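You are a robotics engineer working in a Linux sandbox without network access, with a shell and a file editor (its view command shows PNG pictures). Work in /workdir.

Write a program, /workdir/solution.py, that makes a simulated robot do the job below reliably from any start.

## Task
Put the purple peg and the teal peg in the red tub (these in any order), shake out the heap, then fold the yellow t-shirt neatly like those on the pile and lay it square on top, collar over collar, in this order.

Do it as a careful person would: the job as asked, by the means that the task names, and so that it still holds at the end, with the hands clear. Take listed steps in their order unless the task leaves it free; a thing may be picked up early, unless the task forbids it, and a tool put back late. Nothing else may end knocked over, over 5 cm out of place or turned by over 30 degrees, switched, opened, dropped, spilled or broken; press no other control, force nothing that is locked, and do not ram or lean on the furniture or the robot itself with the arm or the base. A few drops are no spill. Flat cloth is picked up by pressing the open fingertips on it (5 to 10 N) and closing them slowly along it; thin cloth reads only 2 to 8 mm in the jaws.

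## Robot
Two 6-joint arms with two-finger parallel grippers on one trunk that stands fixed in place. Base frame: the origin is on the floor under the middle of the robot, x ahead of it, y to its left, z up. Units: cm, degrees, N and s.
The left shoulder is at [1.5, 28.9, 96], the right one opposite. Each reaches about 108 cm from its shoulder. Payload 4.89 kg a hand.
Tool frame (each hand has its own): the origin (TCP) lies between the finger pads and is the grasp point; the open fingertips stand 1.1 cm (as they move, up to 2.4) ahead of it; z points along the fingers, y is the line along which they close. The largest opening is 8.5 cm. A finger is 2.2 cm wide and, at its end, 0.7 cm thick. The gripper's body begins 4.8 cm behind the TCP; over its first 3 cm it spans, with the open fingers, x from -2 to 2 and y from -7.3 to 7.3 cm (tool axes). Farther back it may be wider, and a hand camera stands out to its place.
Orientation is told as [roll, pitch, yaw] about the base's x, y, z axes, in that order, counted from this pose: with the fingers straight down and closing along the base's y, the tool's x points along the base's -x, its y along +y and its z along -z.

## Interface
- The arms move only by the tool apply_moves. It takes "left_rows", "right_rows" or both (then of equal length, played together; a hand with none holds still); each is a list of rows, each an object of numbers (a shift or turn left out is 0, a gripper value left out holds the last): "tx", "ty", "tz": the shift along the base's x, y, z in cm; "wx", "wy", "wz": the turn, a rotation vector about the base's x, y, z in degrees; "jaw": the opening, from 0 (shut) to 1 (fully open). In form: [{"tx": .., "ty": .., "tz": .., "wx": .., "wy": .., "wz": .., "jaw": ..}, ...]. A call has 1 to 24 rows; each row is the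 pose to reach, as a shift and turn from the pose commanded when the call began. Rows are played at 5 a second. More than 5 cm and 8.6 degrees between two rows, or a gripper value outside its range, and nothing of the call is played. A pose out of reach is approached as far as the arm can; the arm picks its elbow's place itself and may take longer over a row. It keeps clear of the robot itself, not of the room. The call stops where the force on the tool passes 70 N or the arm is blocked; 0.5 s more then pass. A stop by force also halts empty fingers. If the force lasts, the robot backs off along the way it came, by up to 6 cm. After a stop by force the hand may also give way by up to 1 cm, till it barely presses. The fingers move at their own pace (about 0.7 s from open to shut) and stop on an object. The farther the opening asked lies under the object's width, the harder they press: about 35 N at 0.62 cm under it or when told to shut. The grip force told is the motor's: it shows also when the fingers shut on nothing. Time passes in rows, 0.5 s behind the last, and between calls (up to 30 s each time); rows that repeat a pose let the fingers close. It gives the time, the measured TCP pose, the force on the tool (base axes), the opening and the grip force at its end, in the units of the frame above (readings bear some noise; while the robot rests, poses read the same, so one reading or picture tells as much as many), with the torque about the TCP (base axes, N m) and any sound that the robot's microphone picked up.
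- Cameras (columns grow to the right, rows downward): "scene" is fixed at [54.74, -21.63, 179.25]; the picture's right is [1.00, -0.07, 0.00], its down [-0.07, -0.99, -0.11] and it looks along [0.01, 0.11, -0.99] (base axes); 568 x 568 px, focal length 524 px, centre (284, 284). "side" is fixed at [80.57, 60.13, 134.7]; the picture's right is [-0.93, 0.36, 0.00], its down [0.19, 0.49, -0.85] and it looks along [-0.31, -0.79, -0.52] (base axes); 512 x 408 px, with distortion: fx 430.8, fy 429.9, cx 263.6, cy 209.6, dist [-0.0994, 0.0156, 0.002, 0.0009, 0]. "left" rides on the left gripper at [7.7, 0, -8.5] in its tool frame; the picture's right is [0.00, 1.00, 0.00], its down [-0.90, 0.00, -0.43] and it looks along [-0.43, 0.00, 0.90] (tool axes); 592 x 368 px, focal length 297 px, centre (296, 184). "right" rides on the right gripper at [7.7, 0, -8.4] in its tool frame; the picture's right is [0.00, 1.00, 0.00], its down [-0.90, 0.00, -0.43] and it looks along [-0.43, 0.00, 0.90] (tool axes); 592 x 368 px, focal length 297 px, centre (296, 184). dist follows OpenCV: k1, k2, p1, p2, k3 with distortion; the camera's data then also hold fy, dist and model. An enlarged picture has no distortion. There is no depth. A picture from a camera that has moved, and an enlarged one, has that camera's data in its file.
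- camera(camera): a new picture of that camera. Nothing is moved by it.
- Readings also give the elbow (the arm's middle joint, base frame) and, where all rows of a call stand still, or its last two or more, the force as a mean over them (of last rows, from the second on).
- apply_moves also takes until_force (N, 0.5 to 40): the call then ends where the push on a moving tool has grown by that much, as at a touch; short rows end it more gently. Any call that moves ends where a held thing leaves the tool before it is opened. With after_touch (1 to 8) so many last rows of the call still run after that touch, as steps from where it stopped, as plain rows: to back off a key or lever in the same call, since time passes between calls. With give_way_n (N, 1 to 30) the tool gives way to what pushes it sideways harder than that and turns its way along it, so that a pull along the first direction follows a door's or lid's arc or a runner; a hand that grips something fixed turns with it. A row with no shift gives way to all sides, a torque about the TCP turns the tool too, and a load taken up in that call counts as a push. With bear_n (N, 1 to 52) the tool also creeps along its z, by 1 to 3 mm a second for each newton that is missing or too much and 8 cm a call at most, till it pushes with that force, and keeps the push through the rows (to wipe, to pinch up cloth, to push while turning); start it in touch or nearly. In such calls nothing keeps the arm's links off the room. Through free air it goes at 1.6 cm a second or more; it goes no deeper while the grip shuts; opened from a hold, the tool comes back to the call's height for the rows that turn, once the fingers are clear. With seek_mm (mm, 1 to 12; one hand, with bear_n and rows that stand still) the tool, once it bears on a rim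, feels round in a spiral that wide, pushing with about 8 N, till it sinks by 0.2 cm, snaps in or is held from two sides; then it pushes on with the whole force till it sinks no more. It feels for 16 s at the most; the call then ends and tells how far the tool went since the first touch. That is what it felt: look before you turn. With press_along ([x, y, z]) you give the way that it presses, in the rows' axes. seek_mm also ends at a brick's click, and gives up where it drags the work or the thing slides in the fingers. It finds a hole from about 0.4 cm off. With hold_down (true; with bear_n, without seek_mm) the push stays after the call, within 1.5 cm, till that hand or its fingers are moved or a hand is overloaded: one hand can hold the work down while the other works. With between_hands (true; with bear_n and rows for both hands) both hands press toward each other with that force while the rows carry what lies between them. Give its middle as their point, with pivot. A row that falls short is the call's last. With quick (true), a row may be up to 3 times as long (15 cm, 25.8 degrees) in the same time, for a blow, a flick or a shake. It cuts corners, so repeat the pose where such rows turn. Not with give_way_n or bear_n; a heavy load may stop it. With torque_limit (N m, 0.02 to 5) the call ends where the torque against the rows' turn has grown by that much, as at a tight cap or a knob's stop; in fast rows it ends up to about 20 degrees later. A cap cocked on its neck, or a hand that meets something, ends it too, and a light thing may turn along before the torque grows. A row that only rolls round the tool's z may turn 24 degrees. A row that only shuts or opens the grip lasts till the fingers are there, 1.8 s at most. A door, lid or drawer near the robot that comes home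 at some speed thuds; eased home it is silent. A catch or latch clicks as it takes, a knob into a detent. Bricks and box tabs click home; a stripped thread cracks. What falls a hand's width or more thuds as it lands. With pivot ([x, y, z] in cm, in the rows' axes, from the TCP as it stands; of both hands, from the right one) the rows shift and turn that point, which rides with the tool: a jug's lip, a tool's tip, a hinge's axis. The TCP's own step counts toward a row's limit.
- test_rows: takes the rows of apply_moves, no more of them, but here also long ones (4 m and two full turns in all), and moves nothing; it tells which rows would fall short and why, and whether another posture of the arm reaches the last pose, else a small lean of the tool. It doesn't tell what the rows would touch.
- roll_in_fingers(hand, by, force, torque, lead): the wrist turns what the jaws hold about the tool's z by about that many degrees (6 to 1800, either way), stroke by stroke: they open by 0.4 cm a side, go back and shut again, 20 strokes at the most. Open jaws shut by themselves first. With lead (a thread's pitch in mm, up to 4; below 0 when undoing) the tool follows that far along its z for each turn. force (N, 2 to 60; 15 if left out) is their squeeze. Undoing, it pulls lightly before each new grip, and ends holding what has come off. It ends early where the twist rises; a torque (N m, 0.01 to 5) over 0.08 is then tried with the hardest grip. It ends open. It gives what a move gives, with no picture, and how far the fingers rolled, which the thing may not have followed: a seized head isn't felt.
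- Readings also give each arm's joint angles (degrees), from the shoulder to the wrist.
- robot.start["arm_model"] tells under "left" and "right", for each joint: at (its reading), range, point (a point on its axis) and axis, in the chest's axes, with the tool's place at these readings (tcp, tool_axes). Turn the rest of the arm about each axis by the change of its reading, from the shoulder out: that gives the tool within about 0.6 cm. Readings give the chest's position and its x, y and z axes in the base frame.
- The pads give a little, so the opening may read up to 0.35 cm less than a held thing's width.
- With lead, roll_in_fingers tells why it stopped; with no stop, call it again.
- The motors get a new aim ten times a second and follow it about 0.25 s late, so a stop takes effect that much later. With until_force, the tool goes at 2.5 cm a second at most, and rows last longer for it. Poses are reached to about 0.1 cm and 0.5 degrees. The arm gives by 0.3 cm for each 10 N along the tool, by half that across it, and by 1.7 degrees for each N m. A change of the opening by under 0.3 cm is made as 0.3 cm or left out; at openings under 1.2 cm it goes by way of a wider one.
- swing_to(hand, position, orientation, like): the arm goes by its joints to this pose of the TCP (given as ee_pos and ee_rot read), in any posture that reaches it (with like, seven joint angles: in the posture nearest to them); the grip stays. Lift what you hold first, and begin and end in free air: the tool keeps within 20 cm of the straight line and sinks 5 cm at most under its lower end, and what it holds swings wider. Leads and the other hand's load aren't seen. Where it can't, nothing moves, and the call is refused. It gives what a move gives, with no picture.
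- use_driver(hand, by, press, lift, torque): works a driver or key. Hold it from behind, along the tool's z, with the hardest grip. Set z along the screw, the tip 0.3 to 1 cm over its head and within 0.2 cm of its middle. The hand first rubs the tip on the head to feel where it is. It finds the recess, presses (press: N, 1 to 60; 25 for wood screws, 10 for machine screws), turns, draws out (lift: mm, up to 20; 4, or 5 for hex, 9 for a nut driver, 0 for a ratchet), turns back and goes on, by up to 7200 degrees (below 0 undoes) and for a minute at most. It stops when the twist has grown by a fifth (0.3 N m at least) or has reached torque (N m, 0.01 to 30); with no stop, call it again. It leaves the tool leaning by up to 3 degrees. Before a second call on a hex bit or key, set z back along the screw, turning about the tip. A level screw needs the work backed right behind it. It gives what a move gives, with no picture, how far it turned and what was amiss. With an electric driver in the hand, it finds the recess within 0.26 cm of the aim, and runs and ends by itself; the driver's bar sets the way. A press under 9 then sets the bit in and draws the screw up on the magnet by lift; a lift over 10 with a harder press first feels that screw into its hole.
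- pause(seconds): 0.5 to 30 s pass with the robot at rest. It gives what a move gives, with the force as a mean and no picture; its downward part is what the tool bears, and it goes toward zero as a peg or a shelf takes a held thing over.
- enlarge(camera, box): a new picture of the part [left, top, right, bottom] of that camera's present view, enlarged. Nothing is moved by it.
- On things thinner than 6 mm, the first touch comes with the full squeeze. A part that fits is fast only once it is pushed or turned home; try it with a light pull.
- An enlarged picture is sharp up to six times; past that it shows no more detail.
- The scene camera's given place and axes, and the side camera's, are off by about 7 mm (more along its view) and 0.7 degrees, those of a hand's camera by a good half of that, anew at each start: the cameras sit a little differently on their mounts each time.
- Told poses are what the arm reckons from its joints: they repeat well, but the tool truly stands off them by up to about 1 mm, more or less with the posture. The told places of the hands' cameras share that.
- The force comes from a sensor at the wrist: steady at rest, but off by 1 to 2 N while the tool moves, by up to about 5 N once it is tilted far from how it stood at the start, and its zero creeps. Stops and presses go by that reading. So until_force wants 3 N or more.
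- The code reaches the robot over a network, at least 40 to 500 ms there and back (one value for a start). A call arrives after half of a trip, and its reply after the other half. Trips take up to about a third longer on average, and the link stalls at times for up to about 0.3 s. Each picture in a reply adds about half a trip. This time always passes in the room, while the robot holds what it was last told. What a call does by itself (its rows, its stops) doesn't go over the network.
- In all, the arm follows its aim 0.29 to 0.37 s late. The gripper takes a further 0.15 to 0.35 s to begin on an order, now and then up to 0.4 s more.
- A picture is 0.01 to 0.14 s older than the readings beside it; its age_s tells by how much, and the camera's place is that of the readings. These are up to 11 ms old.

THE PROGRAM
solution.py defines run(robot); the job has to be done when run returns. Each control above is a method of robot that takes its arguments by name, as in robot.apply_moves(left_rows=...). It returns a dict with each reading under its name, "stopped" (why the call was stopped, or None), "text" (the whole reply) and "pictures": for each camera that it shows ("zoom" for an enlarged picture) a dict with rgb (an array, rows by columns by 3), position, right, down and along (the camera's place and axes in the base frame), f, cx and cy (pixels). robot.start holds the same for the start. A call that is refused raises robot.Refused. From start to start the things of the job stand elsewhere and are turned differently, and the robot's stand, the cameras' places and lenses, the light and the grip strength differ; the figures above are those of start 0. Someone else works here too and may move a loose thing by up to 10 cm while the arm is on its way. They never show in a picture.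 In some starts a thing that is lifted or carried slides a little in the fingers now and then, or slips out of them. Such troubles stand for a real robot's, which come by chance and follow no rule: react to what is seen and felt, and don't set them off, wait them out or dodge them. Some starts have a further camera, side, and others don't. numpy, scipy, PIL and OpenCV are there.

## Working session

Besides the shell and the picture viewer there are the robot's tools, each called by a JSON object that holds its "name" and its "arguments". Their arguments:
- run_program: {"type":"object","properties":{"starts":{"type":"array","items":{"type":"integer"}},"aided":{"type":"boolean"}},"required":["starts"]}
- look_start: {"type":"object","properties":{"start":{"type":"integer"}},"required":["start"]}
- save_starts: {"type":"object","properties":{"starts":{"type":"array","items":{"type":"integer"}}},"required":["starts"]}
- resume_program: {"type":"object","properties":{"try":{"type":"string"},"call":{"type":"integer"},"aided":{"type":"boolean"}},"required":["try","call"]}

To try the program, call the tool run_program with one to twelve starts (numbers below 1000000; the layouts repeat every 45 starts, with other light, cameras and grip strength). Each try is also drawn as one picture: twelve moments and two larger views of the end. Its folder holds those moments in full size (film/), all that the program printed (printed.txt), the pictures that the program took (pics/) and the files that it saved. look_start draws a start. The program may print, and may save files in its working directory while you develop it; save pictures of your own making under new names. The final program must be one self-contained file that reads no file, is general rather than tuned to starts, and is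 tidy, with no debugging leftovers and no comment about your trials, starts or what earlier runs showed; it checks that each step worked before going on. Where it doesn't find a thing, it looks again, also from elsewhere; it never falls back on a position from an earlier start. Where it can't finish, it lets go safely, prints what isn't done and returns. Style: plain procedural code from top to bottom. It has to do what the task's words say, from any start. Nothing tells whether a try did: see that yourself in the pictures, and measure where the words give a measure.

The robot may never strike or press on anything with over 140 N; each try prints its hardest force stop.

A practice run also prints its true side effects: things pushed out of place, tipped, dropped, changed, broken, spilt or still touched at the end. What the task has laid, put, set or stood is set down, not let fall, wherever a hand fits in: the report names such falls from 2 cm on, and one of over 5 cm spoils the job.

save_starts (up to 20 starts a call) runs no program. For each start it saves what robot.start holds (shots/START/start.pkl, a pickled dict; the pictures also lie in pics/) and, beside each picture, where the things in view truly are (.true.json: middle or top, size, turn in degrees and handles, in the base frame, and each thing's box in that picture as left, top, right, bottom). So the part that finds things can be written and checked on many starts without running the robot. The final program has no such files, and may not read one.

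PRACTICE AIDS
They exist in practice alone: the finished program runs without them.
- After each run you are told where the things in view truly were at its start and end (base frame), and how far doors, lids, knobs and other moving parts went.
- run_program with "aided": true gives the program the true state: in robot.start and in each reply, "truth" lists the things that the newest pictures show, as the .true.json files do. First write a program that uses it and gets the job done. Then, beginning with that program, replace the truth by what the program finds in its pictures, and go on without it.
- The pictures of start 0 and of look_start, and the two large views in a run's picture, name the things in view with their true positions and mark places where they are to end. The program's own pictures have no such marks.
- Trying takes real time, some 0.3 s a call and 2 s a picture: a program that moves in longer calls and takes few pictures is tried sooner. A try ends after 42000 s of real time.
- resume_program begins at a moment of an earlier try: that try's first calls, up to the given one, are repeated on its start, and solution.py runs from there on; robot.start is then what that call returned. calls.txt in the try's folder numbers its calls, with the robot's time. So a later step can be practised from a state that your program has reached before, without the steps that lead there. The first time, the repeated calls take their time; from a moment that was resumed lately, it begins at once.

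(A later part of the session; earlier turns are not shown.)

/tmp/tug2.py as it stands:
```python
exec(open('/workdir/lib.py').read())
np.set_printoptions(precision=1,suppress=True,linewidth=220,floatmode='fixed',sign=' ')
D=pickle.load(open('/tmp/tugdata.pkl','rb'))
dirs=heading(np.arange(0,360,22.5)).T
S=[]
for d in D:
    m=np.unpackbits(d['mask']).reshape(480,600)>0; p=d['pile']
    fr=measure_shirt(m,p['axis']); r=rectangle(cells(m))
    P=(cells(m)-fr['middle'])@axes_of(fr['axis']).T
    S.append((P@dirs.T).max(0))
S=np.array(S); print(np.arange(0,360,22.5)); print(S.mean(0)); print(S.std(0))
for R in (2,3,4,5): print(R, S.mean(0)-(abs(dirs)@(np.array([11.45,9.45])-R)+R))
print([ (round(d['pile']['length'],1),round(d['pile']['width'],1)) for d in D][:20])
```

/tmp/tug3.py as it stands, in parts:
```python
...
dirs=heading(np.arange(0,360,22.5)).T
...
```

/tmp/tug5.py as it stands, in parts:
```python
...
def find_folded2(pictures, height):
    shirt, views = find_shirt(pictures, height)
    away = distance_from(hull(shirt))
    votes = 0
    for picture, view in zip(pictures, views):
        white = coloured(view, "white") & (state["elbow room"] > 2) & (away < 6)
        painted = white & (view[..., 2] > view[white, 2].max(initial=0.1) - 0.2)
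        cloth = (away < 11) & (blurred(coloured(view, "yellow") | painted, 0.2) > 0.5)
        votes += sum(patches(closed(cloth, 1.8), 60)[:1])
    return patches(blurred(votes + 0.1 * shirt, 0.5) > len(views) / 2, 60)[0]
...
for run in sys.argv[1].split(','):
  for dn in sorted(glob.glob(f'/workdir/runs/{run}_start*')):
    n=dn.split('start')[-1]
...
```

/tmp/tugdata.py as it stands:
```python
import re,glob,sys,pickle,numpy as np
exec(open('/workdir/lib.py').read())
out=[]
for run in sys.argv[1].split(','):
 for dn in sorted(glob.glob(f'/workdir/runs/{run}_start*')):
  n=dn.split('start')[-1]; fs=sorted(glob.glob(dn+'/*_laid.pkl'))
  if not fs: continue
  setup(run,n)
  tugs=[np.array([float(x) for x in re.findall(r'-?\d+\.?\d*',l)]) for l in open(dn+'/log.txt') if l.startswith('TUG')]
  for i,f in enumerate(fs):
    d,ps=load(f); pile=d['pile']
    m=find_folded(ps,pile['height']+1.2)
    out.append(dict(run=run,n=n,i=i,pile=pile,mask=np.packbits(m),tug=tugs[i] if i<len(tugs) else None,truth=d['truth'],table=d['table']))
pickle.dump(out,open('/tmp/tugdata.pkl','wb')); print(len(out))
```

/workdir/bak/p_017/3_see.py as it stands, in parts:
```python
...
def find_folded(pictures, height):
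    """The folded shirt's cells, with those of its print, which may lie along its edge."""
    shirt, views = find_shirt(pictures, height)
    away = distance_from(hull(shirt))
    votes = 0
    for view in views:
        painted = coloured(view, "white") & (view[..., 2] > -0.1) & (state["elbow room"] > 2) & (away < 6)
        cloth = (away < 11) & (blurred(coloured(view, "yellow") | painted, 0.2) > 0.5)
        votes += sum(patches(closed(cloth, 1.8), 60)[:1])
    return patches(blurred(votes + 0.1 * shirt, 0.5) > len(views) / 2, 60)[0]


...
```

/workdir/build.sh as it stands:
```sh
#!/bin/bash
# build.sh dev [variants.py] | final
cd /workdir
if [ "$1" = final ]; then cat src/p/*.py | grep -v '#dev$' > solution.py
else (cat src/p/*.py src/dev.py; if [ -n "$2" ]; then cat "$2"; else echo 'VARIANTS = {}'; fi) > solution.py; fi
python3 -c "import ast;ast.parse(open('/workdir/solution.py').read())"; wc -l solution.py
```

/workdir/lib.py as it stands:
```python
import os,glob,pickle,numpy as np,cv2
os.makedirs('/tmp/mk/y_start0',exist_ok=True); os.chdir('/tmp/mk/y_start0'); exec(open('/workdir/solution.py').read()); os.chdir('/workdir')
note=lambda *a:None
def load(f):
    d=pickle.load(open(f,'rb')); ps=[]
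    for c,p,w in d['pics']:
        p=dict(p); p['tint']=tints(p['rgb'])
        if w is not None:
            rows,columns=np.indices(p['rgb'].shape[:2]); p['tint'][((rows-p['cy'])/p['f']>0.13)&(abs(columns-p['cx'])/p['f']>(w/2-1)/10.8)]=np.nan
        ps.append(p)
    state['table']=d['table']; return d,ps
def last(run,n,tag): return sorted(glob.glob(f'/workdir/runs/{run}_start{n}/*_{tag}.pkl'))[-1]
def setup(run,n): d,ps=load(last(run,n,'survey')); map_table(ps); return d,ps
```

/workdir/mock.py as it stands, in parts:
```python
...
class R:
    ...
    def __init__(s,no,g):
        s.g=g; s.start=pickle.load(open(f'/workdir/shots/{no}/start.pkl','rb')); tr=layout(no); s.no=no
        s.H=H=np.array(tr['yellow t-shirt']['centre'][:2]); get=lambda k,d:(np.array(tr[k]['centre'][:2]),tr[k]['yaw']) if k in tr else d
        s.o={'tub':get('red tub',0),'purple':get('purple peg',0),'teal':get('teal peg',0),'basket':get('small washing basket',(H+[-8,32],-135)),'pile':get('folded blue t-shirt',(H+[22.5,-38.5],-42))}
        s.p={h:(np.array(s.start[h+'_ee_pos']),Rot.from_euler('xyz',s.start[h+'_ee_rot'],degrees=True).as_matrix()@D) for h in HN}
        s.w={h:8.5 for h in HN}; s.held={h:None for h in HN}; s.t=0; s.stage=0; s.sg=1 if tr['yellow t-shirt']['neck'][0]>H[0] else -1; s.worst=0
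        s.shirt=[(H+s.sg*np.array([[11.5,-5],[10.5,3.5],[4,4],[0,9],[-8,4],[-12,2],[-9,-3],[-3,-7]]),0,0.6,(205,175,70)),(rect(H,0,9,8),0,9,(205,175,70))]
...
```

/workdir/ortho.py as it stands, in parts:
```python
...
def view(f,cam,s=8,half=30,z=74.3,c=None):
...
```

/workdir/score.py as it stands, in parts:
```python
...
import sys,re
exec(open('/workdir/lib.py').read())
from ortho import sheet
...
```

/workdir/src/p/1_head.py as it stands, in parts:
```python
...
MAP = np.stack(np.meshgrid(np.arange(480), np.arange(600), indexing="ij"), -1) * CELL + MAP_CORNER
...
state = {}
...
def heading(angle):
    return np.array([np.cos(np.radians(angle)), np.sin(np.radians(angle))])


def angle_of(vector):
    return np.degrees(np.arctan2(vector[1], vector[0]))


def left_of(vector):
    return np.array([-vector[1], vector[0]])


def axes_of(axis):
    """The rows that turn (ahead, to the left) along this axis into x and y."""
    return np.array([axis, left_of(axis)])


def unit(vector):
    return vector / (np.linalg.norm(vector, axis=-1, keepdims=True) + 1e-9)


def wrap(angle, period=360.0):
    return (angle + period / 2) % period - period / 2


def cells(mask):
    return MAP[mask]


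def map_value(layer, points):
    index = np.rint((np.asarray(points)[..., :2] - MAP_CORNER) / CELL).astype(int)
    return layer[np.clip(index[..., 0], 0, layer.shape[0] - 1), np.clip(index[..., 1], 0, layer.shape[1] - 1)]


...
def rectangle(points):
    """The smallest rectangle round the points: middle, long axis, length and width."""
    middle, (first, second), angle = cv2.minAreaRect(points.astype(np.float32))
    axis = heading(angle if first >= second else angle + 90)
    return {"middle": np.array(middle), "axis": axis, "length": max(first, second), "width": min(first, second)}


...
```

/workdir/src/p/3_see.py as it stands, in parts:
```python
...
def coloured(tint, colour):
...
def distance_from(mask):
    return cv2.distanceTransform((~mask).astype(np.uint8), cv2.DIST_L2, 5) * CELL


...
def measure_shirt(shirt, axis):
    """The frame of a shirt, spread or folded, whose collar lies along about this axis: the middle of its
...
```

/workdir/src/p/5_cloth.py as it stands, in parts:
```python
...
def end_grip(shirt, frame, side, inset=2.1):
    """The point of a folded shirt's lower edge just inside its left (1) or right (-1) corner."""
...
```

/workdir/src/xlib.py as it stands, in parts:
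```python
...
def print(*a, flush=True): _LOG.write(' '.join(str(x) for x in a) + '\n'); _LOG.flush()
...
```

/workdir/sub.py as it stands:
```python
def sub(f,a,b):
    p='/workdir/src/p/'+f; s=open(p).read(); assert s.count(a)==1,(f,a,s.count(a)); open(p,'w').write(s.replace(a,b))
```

View /workdir/pics/m.png

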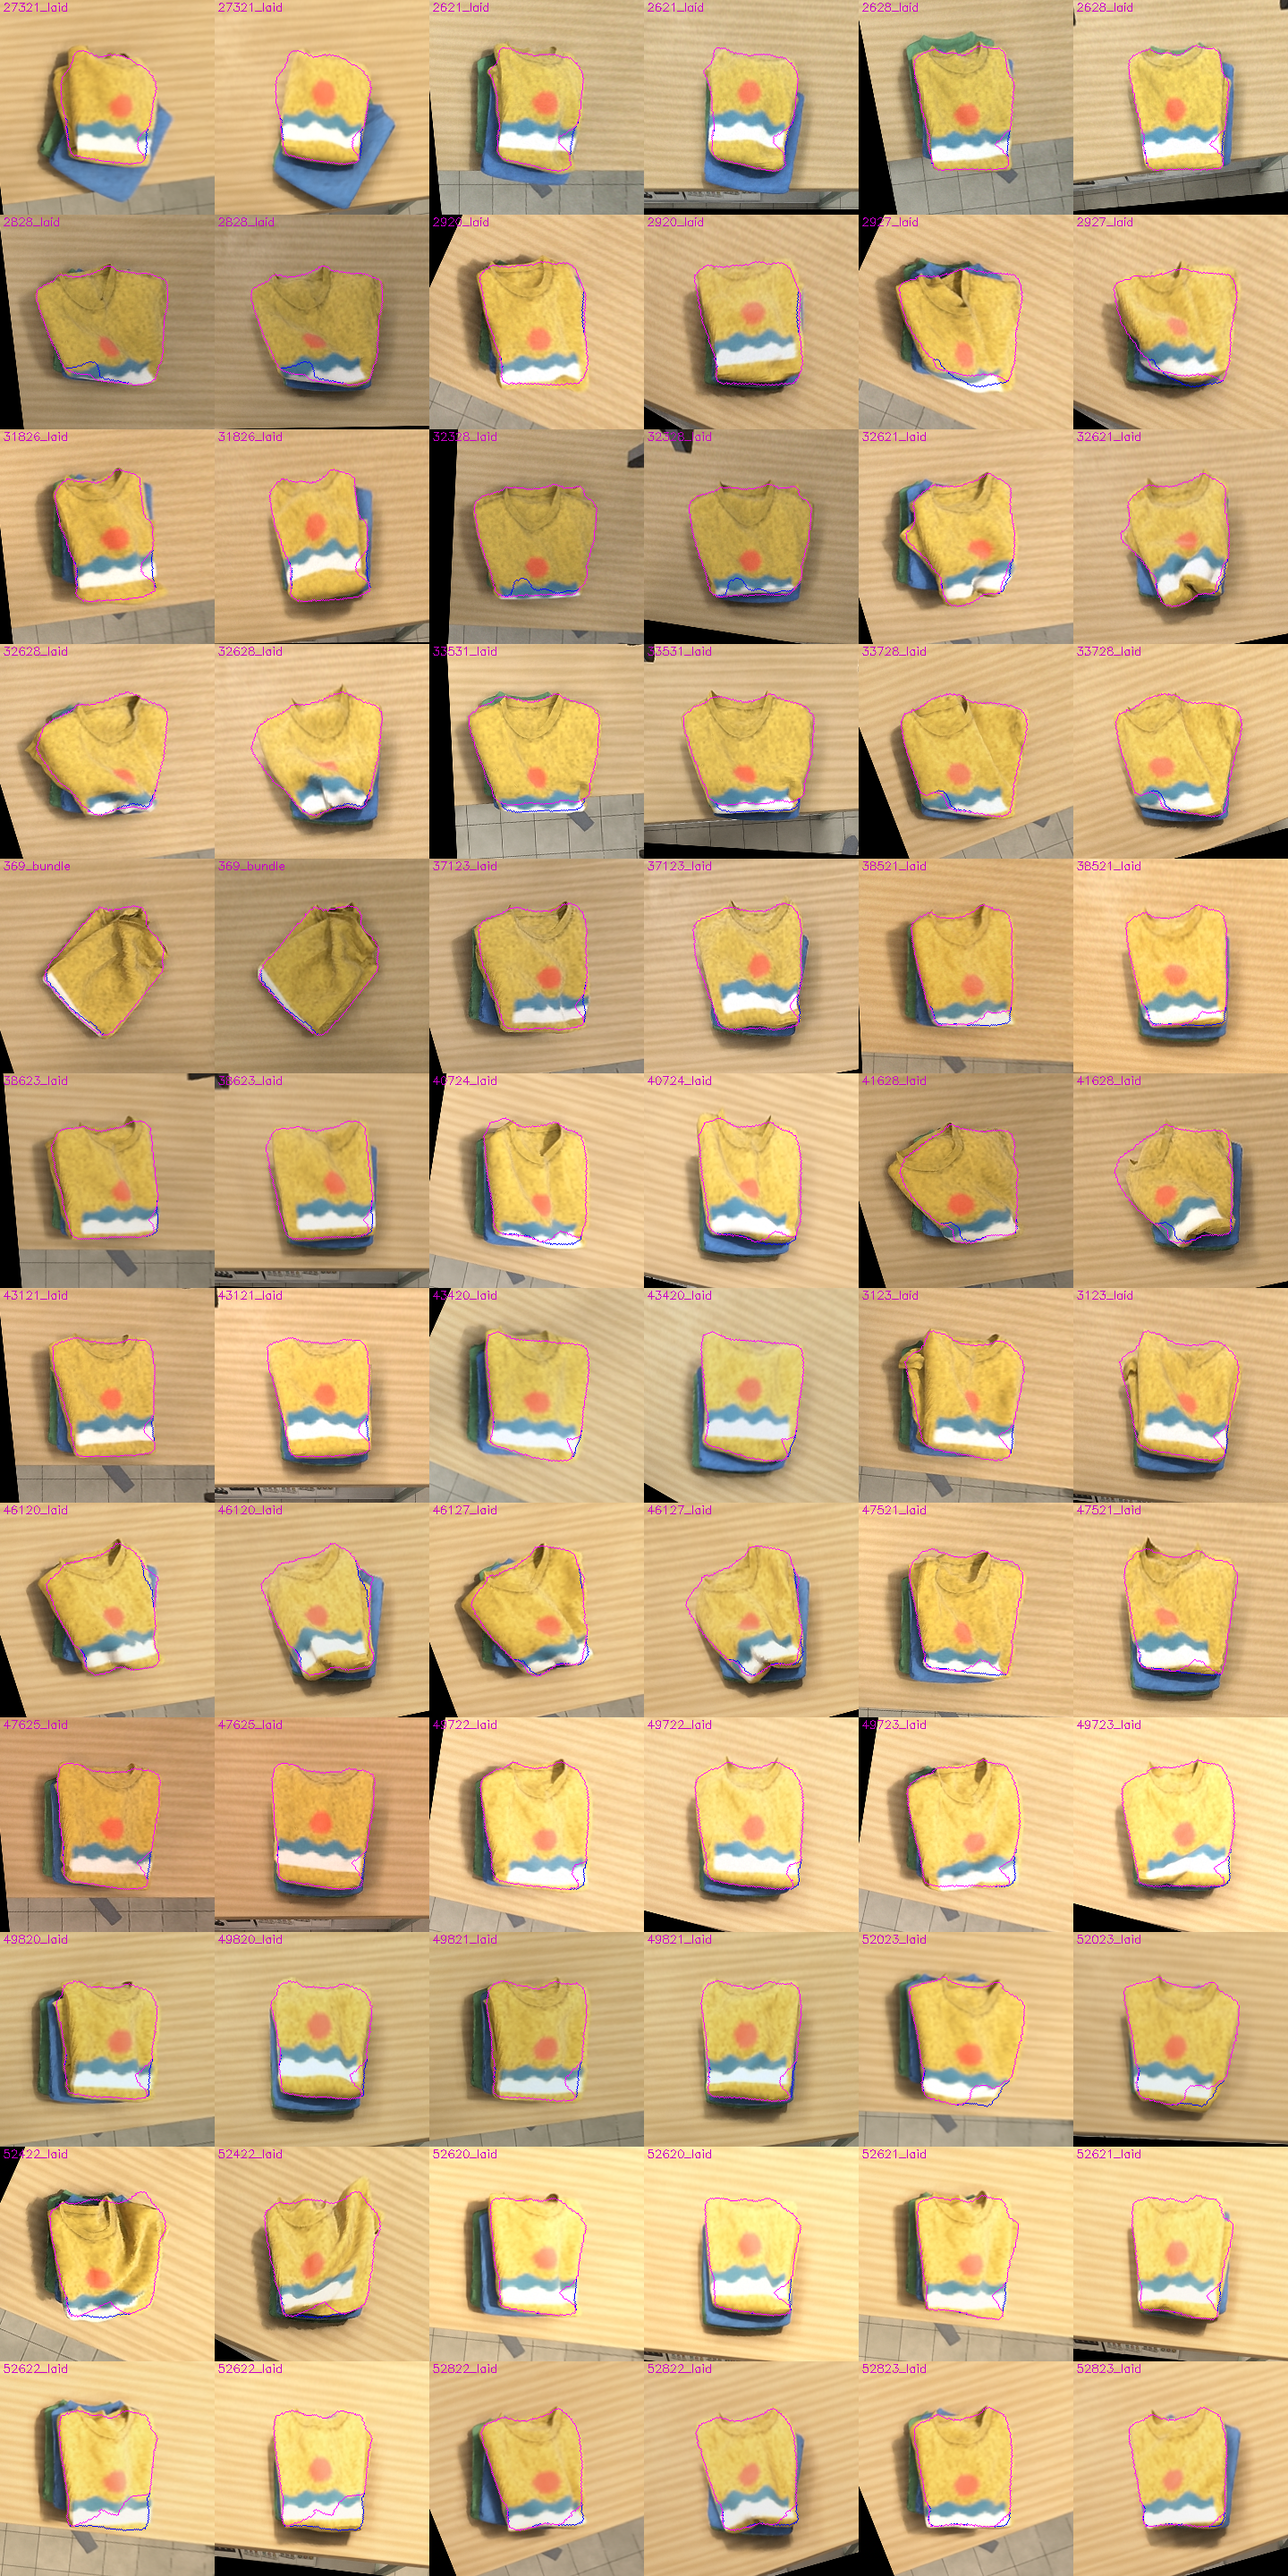

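```bash
cd /workdir; sed -i 's/max(initial=0.1) - 0.2)/max(initial=0.25) - 0.35)/' /tmp/tug5.py; python3 /tmp/tug5.py 016,017,018,019,020,021 | awk '{print $1,$2}' | sed 's#/workdir/runs/##' | paste - - - 
PYTHONPATH=/workdir python3 - <<'EOF'
from sub import sub
sub('3_see.py','''    for picture, view in zip(pictures, views):
        *camera, above = picture["position"] - [0, 0, state["table"]]
        before_table = map_value(distance_from(~state["top"]), camera + (MAP - camera) * above / (above - height)) > 1
        painted = coloured(view, "white") & (view[..., 2] > -0.1) & (state["elbow room"] > 2) & (away < 6) & before_table
''','''    for view in views:
        pale = coloured(view, "white") & (state["elbow room"] > 2) & (away < 6)
        painted = pale & (view[..., 2] > view[pale, 2].max(initial=0.25) - 0.35)
''')
EOF
./build.sh dev; python3 /tmp/tugdata.py 018,019,020,021; python3 /tmp/tug3.py; python3 /tmp/tug2.py | head -7
```

```text
016_start273/21_laid.pkl 6.8125	017_start26/21_laid.pkl 7.9375	017_start26/28_laid.pkl 5.8125
017_start29/27_laid.pkl 17.375	017_start318/26_laid.pkl 8.0625	017_start326/21_laid.pkl 4.6875
017_start335/31_laid.pkl 24.75	018_start363/20_laid.pkl 3.25	018_start371/23_laid.pkl 4.6875
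018_start385/21_laid.pkl 14.375	018_start386/23_laid.pkl 4.625	019_start407/24_laid.pkl 9.8125
019_start431/21_laid.pkl 4.625	019_start434/20_laid.pkl 4.0625	020_start31/23_laid.pkl 6.8125
020_start461/20_laid.pkl 3.4375	020_start461/27_laid.pkl 4.25	020_start475/21_laid.pkl 10.9375
020_start476/25_laid.pkl 5.875	021_start497/22_laid.pkl 7.9375	021_start497/23_laid.pkl 8.3125
021_start498/20_laid.pkl 8.75	021_start498/21_laid.pkl 9.0	021_start520/23_laid.pkl 18.8125
021_start524/22_laid.pkl 11.6875	021_start526/20_laid.pkl 7.4375	021_start526/21_laid.pkl 6.6875
021_start526/22_laid.pkl 46.6875	021_start528/22_laid.pkl 7.875	239 
1513 solution.py
61
497 1 way [-3.1  0.0] rms 0.40 null 1.08 [-0.3  0.5  0.2 -0.3 -0.6 -0.0  0.1  0.4  0.7  0.6  0.5  0.5 -0.1  0.2 -0.2 -0.3]
498 1 way [-3.1  1.0] rms 0.55 null 1.07 [-0.2 -0.3 -0.2 -0.4  0.2  0.2  0.6  0.7  0.3 -0.0  0.1  0.2 -0.1 -0.8 -1.1 -1.3]
506 1 way [-1.5  3.5] rms 0.80 null 2.02 [ 1.2  0.9  0.5  0.6  0.1 -1.0 -0.6 -0.4 -0.3 -0.4  0.3  1.1  1.0  0.9  1.2  1.0]
514 1 way [-3.8  0.7] rms 0.45 null 1.40 [-0.2  0.6  0.3 -0.0 -0.5  0.3  0.4  0.7  0.5  0.2  0.4  0.3  0.4 -0.4 -0.8 -0.6]
516 1 way [-3.5  0.4] rms 0.46 null 1.63 [ 0.9  0.8  0.9  0.3 -0.5 -0.0 -0.0  0.1  0.1  0.1  0.1  0.2  0.3  0.1 -0.0  0.8]
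520 1 way [-4.2  3.0] rms 0.94 null 2.45 [ 0.1  0.7  0.0 -0.4 -0.9 -0.7 -0.3 -0.1 -0.3 -0.1  0.3  0.6 -0.9 -2.0 -2.1 -1.5]
520 -1 way [-1.5 -2.5] rms 0.73 null 0.88 [ 0.1  0.1  0.2  0.2  0.2  0.0 -0.2 -0.2  1.2  1.6  1.9  0.5 -0.1  0.3  0.4  0.2]
524 1 way [-4.7  0.8] rms 0.95 null 2.12 [ 0.1  1.7  0.7 -0.5 -1.3  0.0 -0.2 -0.3  0.8  1.1  0.7  0.3  0.2 -0.4 -1.1 -2.3]
525 1 way [-1.6  4.7] rms 0.55 null 1.85 [ 1.0  0.3  0.4  0.7  0.7  0.0  0.2  0.4  0.1 -0.4 -0.1  0.7  0.7  0.1  0.5  0.9]
526 1 way [-3.3  1.2] rms 0.53 null 1.92 [ 0.4  0.7  0.2 -0.4 -0.9 -0.5 -0.5 -0.3 -1.0 -1.0 -0.4  0.1 -0.2  0.1 -0.2 -0.2]
526 -1 way [-1.6 -1.5] rms 0.52 null 1.10 [ 0.9  0.6  0.6  0.8  0.5 -0.3 -0.5 -0.7  0.2  0.5  0.3  0.4  0.0  0.3  0.1  0.6]
528 1 way [-1.6  2.5] rms 0.34 null 1.45 [ 0.2  0.6  0.5  0.1 -0.2 -0.4 -0.4 -0.1  0.3 -0.1  0.1  0.3  0.4  0.3  0.0  0.5]
529 1 way [-7.6  2.0] rms 1.03 null 3.84 [ 0.9  0.9  0.4  0.0 -0.4 -0.7 -0.8 -0.4 -1.7 -1.2 -0.2  0.7 -0.3 -0.8 -2.3 -1.6]
529 -1 way [-1.6 -2.5] rms 0.68 null 0.66 [-0.6 -1.0 -0.7 -0.3 -0.4 -0.6 -0.0  0.6  0.5  0.7  1.2  1.3  0.8 -0.2  0.1  0.2]
[0.62, -0.62, 11.13, 0.48, 0.36] 0.6722696275846707
[0.9, 0, 8, 0.2, 0] 0.8164664883020447
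[0.9, 2.5, 8, 0.2, 0] 0.8128804620884134
[0.9, 2.5, 8, 0.0, 0] 1.020970633872106
[0.9, 0, 8, 0.0, 0] 1.0195107681687772
[   0.0   22.5   45.0   67.5   90.0  112.5  135.0  157.5  180.0  202.5  225.0  247.5  270.0  292.5  315.0  337.5]
[ 11.6  12.9  13.3  12.2   9.7  10.4  11.7  11.6  11.7  13.0  12.8  10.9   9.6  11.4  12.3  12.2]
[ 0.5  0.8  0.8  0.7  0.7  0.6  0.7  0.6  0.5  0.6  0.6  0.6  0.6  0.8  0.8  0.8]
2 [ 0.1 -0.7 -0.7 -0.3  0.3 -2.1 -2.3 -2.0  0.2 -0.6 -1.2 -1.6  0.1 -1.1 -1.6 -1.4]
3 [ 0.1 -0.4 -0.3 -0.0  0.3 -1.8 -1.8 -1.7  0.2 -0.3 -0.7 -1.3  0.1 -0.8 -1.2 -1.1]
4 [ 0.1 -0.1  0.2  0.3  0.3 -1.5 -1.4 -1.4  0.2  0.1 -0.3 -1.0  0.1 -0.5 -0.8 -0.8]
5 [ 0.1  0.2  0.6  0.6  0.3 -1.2 -1.0 -1.0  0.2  0.4  0.1 -0.7  0.1 -0.2 -0.4 -0.5]
```

```bash
cd /workdir; cat >> /tmp/tug3.py <<'EOF'
print('---')
def m2(H,g,d,radial,L,Lr):
    q=H-g; n=np.linalg.norm(q,axis=1,keepdims=True); qh=unit(q); rad=qh*(qh@d)[:,None]
    return H+rad*(1-n/Lr)+(d-rad)*(1-n/L)
def res2(x,verbose=False):
    out=[]
    for n,side,H,mid,g,way,ax,S2 in cases:
        d=way+x[0]*ax+x[1]*side*left_of(ax)
        e=(m2(H,g,d,1,x[2],x[3])@dirs.T).max(0)-S2; out.append(e)
        if verbose: print(n,side,'way',way,'rms %.2f'%np.sqrt((e**2).mean()),e)
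    return np.concatenate(out)
s=least_squares(res2,[0.9,0,20,100],loss='soft_l1',f_scale=.5); print(np.round(s.x,2).tolist(),np.sqrt((res2(s.x,True)**2).mean()))
for x in ([0.7,0,22,1e5],[0.7,0,25,70],[0.7,0,35,35],[0.7,0,45,45]): print(x,np.sqrt((res2(x)**2).mean()))
EOF
python3 /tmp/tug3.py | sed -n '/---/,$p'
```

```text
---
497 1 way [-3.1  0.0] rms 0.60 [ 0.0  0.5 -0.1 -0.8 -1.3 -0.2  0.1  0.5  1.0  0.8  0.7  0.6  0.0  0.5  0.3  0.2]
498 1 way [-3.1  1.0] rms 0.49 [-0.0 -0.3 -0.5 -0.8 -0.2  0.1  0.6  0.9  0.4 -0.1  0.1  0.2  0.1 -0.5 -0.7 -0.8]
506 1 way [-1.5  3.5] rms 0.84 [ 1.4  0.7  0.5  0.8  0.5 -0.8 -0.4 -0.1  0.0 -1.5 -0.8  0.3  0.6  0.6  1.2  1.2]
514 1 way [-3.8  0.7] rms 0.51 [-0.0  0.5 -0.1 -0.7 -1.0  0.1  0.4  0.8  0.7  0.3  0.5  0.4  0.6 -0.0 -0.3 -0.1]
516 1 way [-3.5  0.4] rms 0.61 [ 1.1  0.7  0.5 -0.4 -1.1 -0.1 -0.0  0.3  0.3  0.3  0.3  0.4  0.5  0.5  0.4  1.2]
520 1 way [-4.2  3.0] rms 0.93 [ 0.4  0.7 -0.3 -0.9 -1.4 -0.7 -0.2  0.1 -0.7 -0.5 -0.0  0.4 -1.0 -1.8 -1.8 -1.1]
520 -1 way [-1.5 -2.5] rms 0.89 [ 0.6  0.8  0.7  0.4  0.1 -0.5 -0.9 -0.9  1.2  1.8  2.0  0.6  0.1  0.3  0.4  0.3]
524 1 way [-4.7  0.8] rms 1.07 [ 0.6  1.7  0.3 -1.4 -2.3 -0.1 -0.2 -0.2  1.1  1.4  0.9  0.5  0.3  0.1 -0.6 -1.8]
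525 1 way [-1.6  4.7] rms 0.89 [ 1.1 -0.0  0.3  1.0  1.3  0.3  0.6  0.8  0.3 -1.8 -1.5 -0.5  0.0 -0.3  0.4  1.1]
526 1 way [-3.3  1.2] rms 0.63 [ 0.6  0.8  0.0 -0.8 -1.3 -0.5 -0.5 -0.1 -1.0 -1.1 -0.5  0.1 -0.2  0.2  0.1  0.2]
526 -1 way [-1.6 -1.5] rms 0.70 [ 1.0  1.0  0.9  0.9  0.5 -0.5 -0.8 -1.1  0.5  0.7  0.5  0.5  0.1  0.3  0.1  0.6]
528 1 way [-1.6  2.5] rms 0.43 [ 0.6  0.6  0.5  0.2  0.1 -0.3 -0.1  0.1  0.5 -0.8 -0.5 -0.2 -0.1  0.2  0.1  0.8]
529 1 way [-7.6  2.0] rms 0.97 [ 0.9  0.4 -0.7 -1.5 -0.9 -1.1 -1.0 -0.2 -1.2 -0.8  0.1  0.8 -0.2 -0.6 -1.8 -1.3]
529 -1 way [-1.6 -2.5] rms 0.72 [-0.3 -0.4 -0.2 -0.1 -0.4 -1.1 -0.7 -0.1  0.5  0.8  1.2  1.4  1.2 -0.2  0.1  0.3]
[0.39, 0.25, 26.07, 35.71] 0.7580204645934376
[0.7, 0, 22, 100000.0] 1.3510903393106768
[0.7, 0, 25, 70] 0.947044248751399
[0.7, 0, 35, 35] 0.7944279939040105
[0.7, 0, 45, 45] 0.8585120063858224
```

```bash
cd /workdir; cat > /tmp/tug6.py <<'EOF'
exec(open('/workdir/lib.py').read())
np.set_printoptions(precision=1,suppress=True,linewidth=220,floatmode='fixed',sign=' ')
D=pickle.load(open('/tmp/tugdata.pkl','rb'))
ang=np.arange(0,360,22.5); dirs=heading(ang).T; wts=np.where(ang%90==0,3,1.); wts/=wts.sum()
def hullpts(P): return cv2.convexHull(P.astype('f4'))[:,0].astype(float)
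def model(H,mid,g,d,spread=11,fade=.4):
    r=g-mid; th=(r[0]*d[1]-r[1]*d[0])/(r@r+spread**2)
    q=H-g; u=d+th*np.column_stack([-q[:,1],q[:,0]])
    return H+u*(1-fade*np.minimum(np.linalg.norm(q,axis=1)/15,1))[:,None]
for d in D:
    if d['i'] and d['run']!='021': continue
    p=d['pile']; R=axes_of(p['axis']); m=np.unpackbits(d['mask']).reshape(480,600)>0
    T=abs(dirs)@(np.array([p['length'],p['width']])/2+1.1-5)+5
    cost=lambda H:np.sqrt((((H@dirs.T).max(0)-T)**2)@wts)
    P=(cells(m)-p['middle'])@R.T; H=hullpts(P); laid=measure_shirt(m,p['axis'])
    best=(9,)
    for side in (1,-1):
        g=R@(end_grip(m,laid,side,2.3)-p['middle'])
        for a in np.arange(90,196,15):
            for L in np.arange(1,7.1,.5):
                v=L*heading(a)*[1,side]; H2=model(H,P.mean(0),g,v); c=cost(H2)+0.03*L
                if c<best[0]: best=(c,side,v,H2)
    ed=lambda H:((H@dirs.T).max(0)-T)[::4]
    an=lambda H:wrap(angle_of(rectangle(H)['axis']),90)
    t=(d['truth'] or {}).get('yellow t-shirt'); nk=R@(np.array(t['neck'][:2])-p['middle']) if t else np.zeros(2)
    print(d['run'],d['n'].ljust(3),d['i'],'now %.2f'%cost(H),ed(H),'a%+3.0f'%an(H),'neck',nk,'| gain %.2f'%(cost(H)-best[0]),best[1],best[2],ed(best[3]),'a%+3.0f'%an(best[3]))
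EOF
python3 /tmp/tug6.py
```

```text
018 363 0 now 1.04 [-0.8  1.2  1.1 -1.0] a +4 neck [ 10.7   0.6] | gain -0.07 -1 [ 0.0 -1.0] [-0.9  0.9  1.3 -0.2] a +6
018 368 0 now 0.61 [ 0.4 -0.9  0.1  0.2] a -5 neck [11.0 -2.5] | gain 0.12 1 [ 0.0  1.0] [ 0.3 -0.7  0.4  0.0] a -7
018 369 0 now 1.18 [ 0.4 -0.4 -1.8  0.4] a -4 neck [10.8 -2.9] | gain 0.60 1 [-2.4 -0.6] [-0.8  0.1 -0.5  0.1] a +2
018 371 0 now 0.73 [ 0.1  1.2  0.6 -0.3] a +4 neck [12.1 -0.2] | gain -0.02 1 [ 0.0  1.0] [-0.2  1.3  0.8 -0.5] a +3
018 373 0 now 0.98 [ 0.3  0.0 -0.5  0.4] a -2 neck [11.7 -2.0] | gain 0.27 1 [-1.5  0.0] [-0.6  0.4  0.3  0.0] a -1
018 376 0 now 0.71 [ 0.2 -0.6 -0.0 -0.0] a -8 neck [11.3 -2.8] | gain 0.10 1 [-0.9  0.5] [-0.3 -0.3  0.6 -0.3] a -9
018 377 0 now 1.29 [-0.0 -0.3 -1.0 -0.0] a -1 neck [11.1 -2.3] | gain 0.42 1 [-1.0  1.7] [-0.6  0.3  0.1 -0.6] a -3
018 380 0 now 1.12 [ 0.6 -0.4 -1.7 -0.0] a -5 neck [11.9 -1.9] | gain 0.68 1 [-2.9 -0.8] [-0.3  0.1 -0.3 -0.6] a +4
018 385 0 now 1.23 [ 0.7  1.2 -1.2 -1.7] a +5 neck [ 10.8   2.4] | gain 0.35 -1 [-1.3 -0.7] [-0.0  0.7  0.0 -1.1] a +5
018 386 0 now 1.15 [-0.1  2.2 -0.8 -1.3] a +6 neck [ 10.9   0.3] | gain 0.29 -1 [-0.4 -1.4] [-0.4  1.7 -0.2 -0.0] a +9
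018 389 0 now 0.92 [ 0.1  0.1  1.1 -1.4] a -0 neck [11.3 -0.1] | gain -0.01 -1 [ 0.0 -1.0] [-0.2 -0.1  1.2 -0.9] a +2
019 406 0 now 0.83 [-0.2 -0.3  0.5 -0.2] a -1 neck [10.9 -0.4] | gain -0.02 1 [ 0.0  1.0] [-0.1 -0.1  0.8 -0.4] a -2
019 407 0 now 1.15 [ 1.2 -0.1 -1.1 -0.3] a -0 neck [ 11.8   1.7] | gain 0.39 1 [-2.0  0.0] [ 0.0  0.4  0.1 -0.5] a +1
019 408 0 now 1.30 [-0.8  1.4  0.6 -1.9] a +8 neck [ 11.2   2.7] | gain 0.10 -1 [ 0.0 -1.5] [-0.9  1.2  0.9 -0.6] a+10
019 409 0 now 1.55 [ 2.2 -1.1 -1.1  0.0] a -8 neck [ 12.0   0.8] | gain 0.76 1 [-3.4 -0.9] [ 0.2 -0.5  0.5 -0.4] a -3
019 416 0 now 1.94 [ 0.4  3.6  0.5 -1.8] a+21 neck [ 10.8   7.4] | gain 0.17 -1 [ 0.0 -2.0] [-0.0  3.2  1.0 -0.6] a+23
019 420 0 now 0.98 [ 0.6 -1.6 -0.1  1.0] a -8 neck [11.8 -3.0] | gain 0.31 1 [-0.5  1.9] [ 0.3 -0.5  0.7  0.4] a-10
019 424 0 now 0.99 [ 1.0 -0.4 -0.9 -0.3] a -6 neck [ 12.7   1.6] | gain 0.33 1 [-1.9 -0.5] [ 0.1 -0.3 -0.1 -0.5] a -4
019 426 0 now 0.74 [-1.2  0.3 -0.1 -0.6] a -0 neck [ 9.9 -2.0] | gain -0.05 -1 [ 0.0 -1.0] [-1.3  0.1 -0.1 -0.4] a +1
019 431 0 now 0.87 [-0.4  0.9 -0.4 -1.2] a +0 neck [ 11.6   0.2] | gain 0.05 -1 [-0.3 -1.0] [-0.8  0.7  0.1 -0.3] a +2
019 434 0 now 1.32 [ 1.6 -1.1 -0.7  0.6] a -7 neck [12.4 -0.3] | gain 0.72 1 [-2.5  0.0] [ 0.1 -0.5  0.7  0.1] a -5
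020 30  0 now 1.40 [-1.3  0.5 -0.3 -0.6] a +7 neck [ 10.2   2.7] | gain 0.03 1 [ 0.0  2.0] [-1.6  0.7 -0.3 -1.0] a +3
020 31  0 now 1.07 [ 1.3  1.5 -0.0  0.9] a -9 neck [11.6 -2.7] | gain 0.14 1 [-1.4 -0.4] [ 0.4  1.8  0.5  0.7] a -7
020 32  0 now 1.75 [ 1.5 -2.1 -0.9  1.7] a-17 neck [12.3 -1.6] | gain 0.75 1 [-2.6  1.5] [-0.1 -0.6  0.8  0.6] a-15
020 33  0 now 1.74 [-0.4  2.8  1.6 -1.2] a+13 neck [ 9.7  4.4] | gain 0.00 -1 [ 0.0 -1.0] [-0.6  2.6  1.9 -0.3] a+14
020 34  0 now 1.55 [-0.2 -1.4 -0.4  1.2] a-10 neck [11.5 -3.0] | gain 0.34 1 [-0.5  1.9] [-0.6 -0.4  0.4  0.5] a-12
020 453 0 now 1.10 [-0.4 -0.9 -1.0  0.5] a -5 neck [ 11.3   0.6] | gain 0.25 1 [-0.7  1.3] [-0.9 -0.5 -0.2  0.0] a -6
020 461 0 now 1.90 [ 0.6  3.4  1.4 -1.8] a+22 neck [ 10.3   4.2] | gain 0.11 -1 [ 0.0 -1.5] [ 0.4  3.0  1.8 -0.5] a+23
020 463 0 now 0.85 [ 0.5  0.1  1.0  0.8] a -3 neck [11.6 -1.3] | gain 0.04 1 [-0.3  1.0] [ 0.3  0.5  1.4  0.4] a -4
020 471 0 now 0.71 [-0.1 -0.2  1.0 -1.0] a -2 neck [11.1 -0.7] | gain -0.09 -1 [ 0.0 -1.0] [-0.3 -0.3  1.1 -0.9] a -1
020 475 0 now 1.68 [ 2.0  0.2 -2.0  1.1] a -5 neck [ 12.4   1.5] | gain 1.00 1 [-3.5  0.0] [-0.0  1.0  0.3  0.3] a +1
020 476 0 now 0.71 [ 0.3 -0.9 -0.2  0.2] a -5 neck [11.7 -1.3] | gain 0.23 1 [-0.9  0.5] [-0.2 -0.6  0.5 -0.1] a -5
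020 479 0 now 1.72 [ 1.7 -1.6  1.7  1.2] a -2 neck [11.6 -1.4] | gain 0.25 1 [-0.5  1.9] [ 1.4 -0.0  2.5  0.1] a -6
021 497 0 now 0.73 [ 0.9  0.4 -0.5  0.1] a +0 neck [12.4 -0.1] | gain 0.22 1 [-0.9  0.5] [ 0.4  0.7  0.1 -0.2] a +0
021 497 1 now 0.77 [ 0.1  1.6  0.2 -0.3] a+10 neck [ 10.8   1.8] | gain -0.05 -1 [ 0.0 -1.0] [ 0.0  1.4  0.4  0.0] a+11
021 498 0 now 1.06 [-0.3 -1.0 -1.2  0.1] a -3 neck [11.5 -0.5] | gain 0.22 1 [-0.7  1.3] [-0.7 -0.6 -0.4 -0.4] a -4
021 498 1 now 0.74 [-1.4 -0.4  0.3 -0.6] a -1 neck [ 9.6  1.0] | gain -0.10 -1 [ 0.0 -1.0] [-1.6 -0.6  0.4 -0.4] a -3
021 506 0 now 1.36 [-0.1  1.7  1.0  1.1] a+16 neck [ 9.9  4.0] | gain 0.04 1 [ 0.0  1.0] [-0.1  1.8  1.0  0.5] a+14
021 506 1 now 2.14 [-2.0  2.1  2.2 -2.0] a+11 neck [ 8.5  5.0] | gain -0.02 -1 [ 0.0 -1.0] [-2.1  1.9  2.5 -1.6] a+12
021 514 0 now 1.13 [ 0.3 -1.5 -0.7  1.0] a -5 neck [11.8 -1.4] | gain 0.53 1 [-0.6  2.4] [-0.1 -0.3  0.4  0.2] a -7
021 514 1 now 0.70 [-1.1 -0.1  0.8 -0.3] a -5 neck [ 10.1   0.4] | gain -0.15 1 [ 0.0  1.0] [-1.1  0.1  1.1 -0.5] a -6
021 516 0 now 0.79 [ 0.2  0.2  0.2  0.5] a -8 neck [11.2 -0.5] | gain 0.11 1 [-0.5  0.9] [-0.1  0.5  0.7  0.2] a -9
021 516 1 now 1.39 [-2.2  1.4  1.5 -0.5] a -5 neck [ 8.9  1.5] | gain -0.05 -1 [ 0.0 -1.0] [-2.3  1.2  1.5 -0.3] a -2
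021 520 0 now 1.87 [ 1.1 -1.7  0.2  2.2] a-11 neck [12.1 -3.5] | gain 0.54 1 [-0.9  3.4] [ 0.6 -0.9  1.6  0.9] a-15
021 520 1 now 1.52 [-0.8  0.5  3.2  1.6] a -7 neck [ 9.7 -1.3] | gain -0.08 -1 [ 0.0 -1.0] [-1.0  0.5  3.3  1.7] a -5
021 520 2 now 1.79 [-1.9  0.0  3.1  2.0] a -3 neck [ 8.7 -2.0] | gain -0.11 1 [ 0.0  1.0] [-2.0  0.2  3.4  1.9] a -4
021 524 0 now 1.68 [ 1.9 -0.8 -1.1  1.7] a-11 neck [ 13.0   1.8] | gain 0.77 1 [-2.9  0.8] [ 0.1  0.0  0.9  1.0] a -9
021 524 1 now 0.88 [-0.4  1.6  0.7  0.6] a +8 neck [ 9.2  4.3] | gain 0.01 -1 [ 0.0 -1.0] [-0.4  1.4  1.0  0.8] a +9
021 525 0 now 2.14 [-1.6  0.9  2.4  2.0] a+26 neck [ 8.9  3.9] | gain 0.19 1 [ 0.0  3.5] [-1.6  1.2  2.4  0.1] a+14
021 525 1 now 2.55 [-3.2  0.7  3.4 -1.4] a +9 neck [ 8.6  3.3] | gain -0.11 -1 [ 0.0 -1.0] [-3.3  0.5  3.5 -1.0] a+10
021 526 0 now 1.20 [-0.0 -1.4 -1.0 -0.1] a -6 neck [11.7 -0.2] | gain 0.23 1 [-1.1  1.1] [-0.6 -1.1 -0.1 -0.5] a -1
021 526 1 now 1.35 [-1.8  0.2  1.9 -0.6] a -6 neck [ 9.4  1.3] | gain -0.03 -1 [ 0.0 -1.0] [-1.8 -0.0  1.8 -0.5] a -4
021 526 2 now 2.10 [-3.3 -0.8  2.6 -0.2] a -0 neck [ 7.8  0.4] | gain -0.13 1 [ 0.0  1.0] [-3.3 -0.7  2.9 -0.4] a -2
021 528 0 now 1.06 [-0.6  0.2  0.5 -0.4] a +9 neck [ 10.2   0.7] | gain 0.04 1 [ 0.0  1.5] [-0.9  0.4  0.5 -1.0] a +7
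021 528 1 now 1.56 [-1.7  0.8  1.2 -1.8] a +8 neck [ 9.1  1.4] | gain -0.04 -1 [ 0.0 -1.0] [-1.8  0.7  1.5 -1.3] a+10
021 529 0 now 3.88 [ 4.2 -3.6 -4.5  1.1] a -1 neck [15.6 -4.9] | gain 2.29 1 [-6.8  1.8] [ 0.4 -1.6 -0.3 -0.6] a +0
021 529 1 now 0.96 [-0.0 -0.9  1.3 -0.3] a -1 neck [10.6 -2.5] | gain -0.05 -1 [ 0.0 -1.0] [-0.2 -1.3  1.4 -0.0] a +0
021 529 2 now 1.07 [-0.3 -1.2  1.9 -0.2] a -2 neck [10.6 -2.9] | gain -0.06 1 [ 0.0  1.0] [-0.4 -0.3  2.2 -0.6] a -4
```

```bash
cd /workdir; cat > /tmp/tug7.py <<'EOF'
exec(open('/workdir/lib.py').read())
np.set_printoptions(precision=1,suppress=True,linewidth=220,floatmode='fixed',sign=' ')
D=pickle.load(open('/tmp/tugdata.pkl','rb'))
ang=np.arange(0,360,5.); dirs=heading(ang).T; out=[]
for d in D:
    p=d['pile']; R=axes_of(p['axis']); m=np.unpackbits(d['mask']).reshape(480,600)>0
    P=(cells(m)-p['middle'])@R.T; laid=measure_shirt(m,p['axis']); S=(P@dirs.T).max(0)
    f4=np.degrees(np.angle(-(S*np.exp(4j*np.radians(ang))).sum()))/4
    t=(d['truth'] or {}).get('yellow t-shirt'); nk=R@(np.array(t['neck'][:2])-p['middle']) if t else np.zeros(2)
    a=[wrap(angle_of(laid['axis'])-angle_of(p['axis'])),wrap(angle_of(rectangle(P)['axis']),90),f4,angle_of(nk-P.mean(0))]
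    out.append(a); print(d['run'],d['n'].ljust(3),d['i'],np.array(a), '' if d['tug'] is None else R@(d['tug'][10:12]-d['tug'][3:5]))
out=np.array(out); print(out.mean(0),out.std(0)); print(np.corrcoef(out.T).round(2).tolist())
EOF
python3 /tmp/tug7.py
```

```text
018 363 0 [ 8.8  3.9  4.9  0.4] 
018 368 0 [ -1.1  -5.3  -1.4 -10.7] 
018 369 0 [ -1.3  -4.4  -2.4 -16.0] 
018 371 0 [ 7.9  4.1  6.7 -0.6] 
018 373 0 [ -0.1  -2.4  -3.9 -10.4] 
018 376 0 [ -1.6  -8.4  -5.2 -13.1] 
018 377 0 [ 4.3 -0.7  0.7 -8.1] 
018 380 0 [-1.3 -4.7 -2.5 -9.0] 
018 385 0 [ 6.5  4.9  5.8  9.9] 
018 386 0 [ 8.6  6.1  6.3 -4.9] 
018 389 0 [ 2.8 -0.4 -1.1 -3.4] 
019 406 0 [ 0.4 -1.0 -2.9 -2.1] 
019 407 0 [ 3.6 -0.3 -1.7 10.2] 
019 408 0 [ 9.3  7.8  6.3  8.4] 
019 409 0 [-2.1 -7.8 -7.7  6.1] 
019 416 0 [  9.2  20.7  11.9  25.6] 
019 416 1 [12.7 -0.7  9.5 38.4] 
019 420 0 [-2.0 -8.2 -6.3 -9.9] 
019 424 0 [-3.4 -6.3 -7.1  7.2] 
019 426 0 [  1.6  -0.0  -1.0 -12.0] 
019 426 1 [ 1.5  2.9  1.7 -6.0] 
019 431 0 [ 6.8  0.2  5.4 -0.8] 
019 434 0 [-1.0 -7.2 -6.1  2.4] 
020 30  0 [ 11.3   6.7   9.9  17.3] 
020 31  0 [  1.3  -8.8  -6.0 -13.7] 
020 32  0 [ -8.3 -17.5 -13.1  -0.4] 
020 33  0 [ 12.7  12.6  13.2  15.6] 
020 34  0 [ -2.2 -10.3 -10.3 -10.0] 
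020 453 0 [-0.2 -5.1 -1.6  6.6] 
020 461 0 [ 13.7  22.3  19.8  13.4] 
020 461 1 [  9.6  31.8  24.4  24.6] 
020 463 0 [-3.1 -3.2 -4.9 -5.6] 
020 471 0 [ 2.8 -1.9  2.1 -3.9] 
020 475 0 [ 1.0 -5.5 -3.4 11.2] 
020 476 0 [-1.8 -4.5 -3.9 -4.8] 
020 479 0 [-0.8 -2.3 -7.1  1.5] 
021 497 0 [ 3.3  0.1  1.9  1.2] [-3.1  0.0]
021 497 1 [ 4.3  9.7  5.7  6.7] 
021 498 0 [-0.2 -2.9 -1.7  1.0] [-3.1  1.0]
021 498 1 [-0.6 -0.9 -1.6  5.6] 
021 506 0 [ 18.6  16.0  16.7  22.4] [-1.5  3.5]
021 506 1 [  5.9  11.0   5.4  18.2] 
021 514 0 [-1.8 -4.7 -4.4 -1.9] [-3.8  0.7]
021 514 1 [ 0.7 -4.7 -1.8  2.2] 
021 516 0 [-0.5 -7.8 -3.6 -2.3] [-3.5  0.4]
021 516 1 [ 0.8 -5.4 -1.5  3.5] 
021 520 0 [  1.0 -11.4  -7.4  -7.7] [-4.2  3.0]
021 520 1 [-7.7 -6.7 -8.9 -6.5] [-1.5 -2.5]
021 520 2 [-0.9 -2.6 -2.5 -5.8] 
021 524 0 [ -1.6 -10.8  -7.3  13.9] [-4.7  0.8]
021 524 1 [  1.1   8.0   6.7  21.4] 
021 525 0 [ 19.7  26.1  20.1  24.4] [-1.6  4.7]
021 525 1 [  4.6   8.6   5.6  12.9] 
021 526 0 [-0.8 -5.9 -2.2  1.4] [-3.3  1.2]
021 526 1 [-2.2 -5.9 -2.2  3.3] [-1.6 -1.5]
021 526 2 [ 0.4 -0.3 -0.2  3.1] 
021 528 0 [ 10.0   9.0  10.4   7.0] [-1.6  2.5]
021 528 1 [ 4.8  8.2  5.1  3.6] 
021 529 0 [ -1.4  -1.1 -10.5 -14.7] [-7.6  2.0]
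021 529 1 [ -2.9  -1.2  -4.0 -13.8] [-1.6 -2.5]
021 529 2 [ -4.8  -2.0  -5.4 -13.6] 
[ 2.6  0.5  0.7  2.3] [  5.8   9.2   7.8  11.7]
[[1.0, 0.81, 0.91, 0.65], [0.81, 1.0, 0.93, 0.61], [0.91, 0.93, 1.0, 0.68], [0.65, 0.61, 0.68, 1.0]]
```

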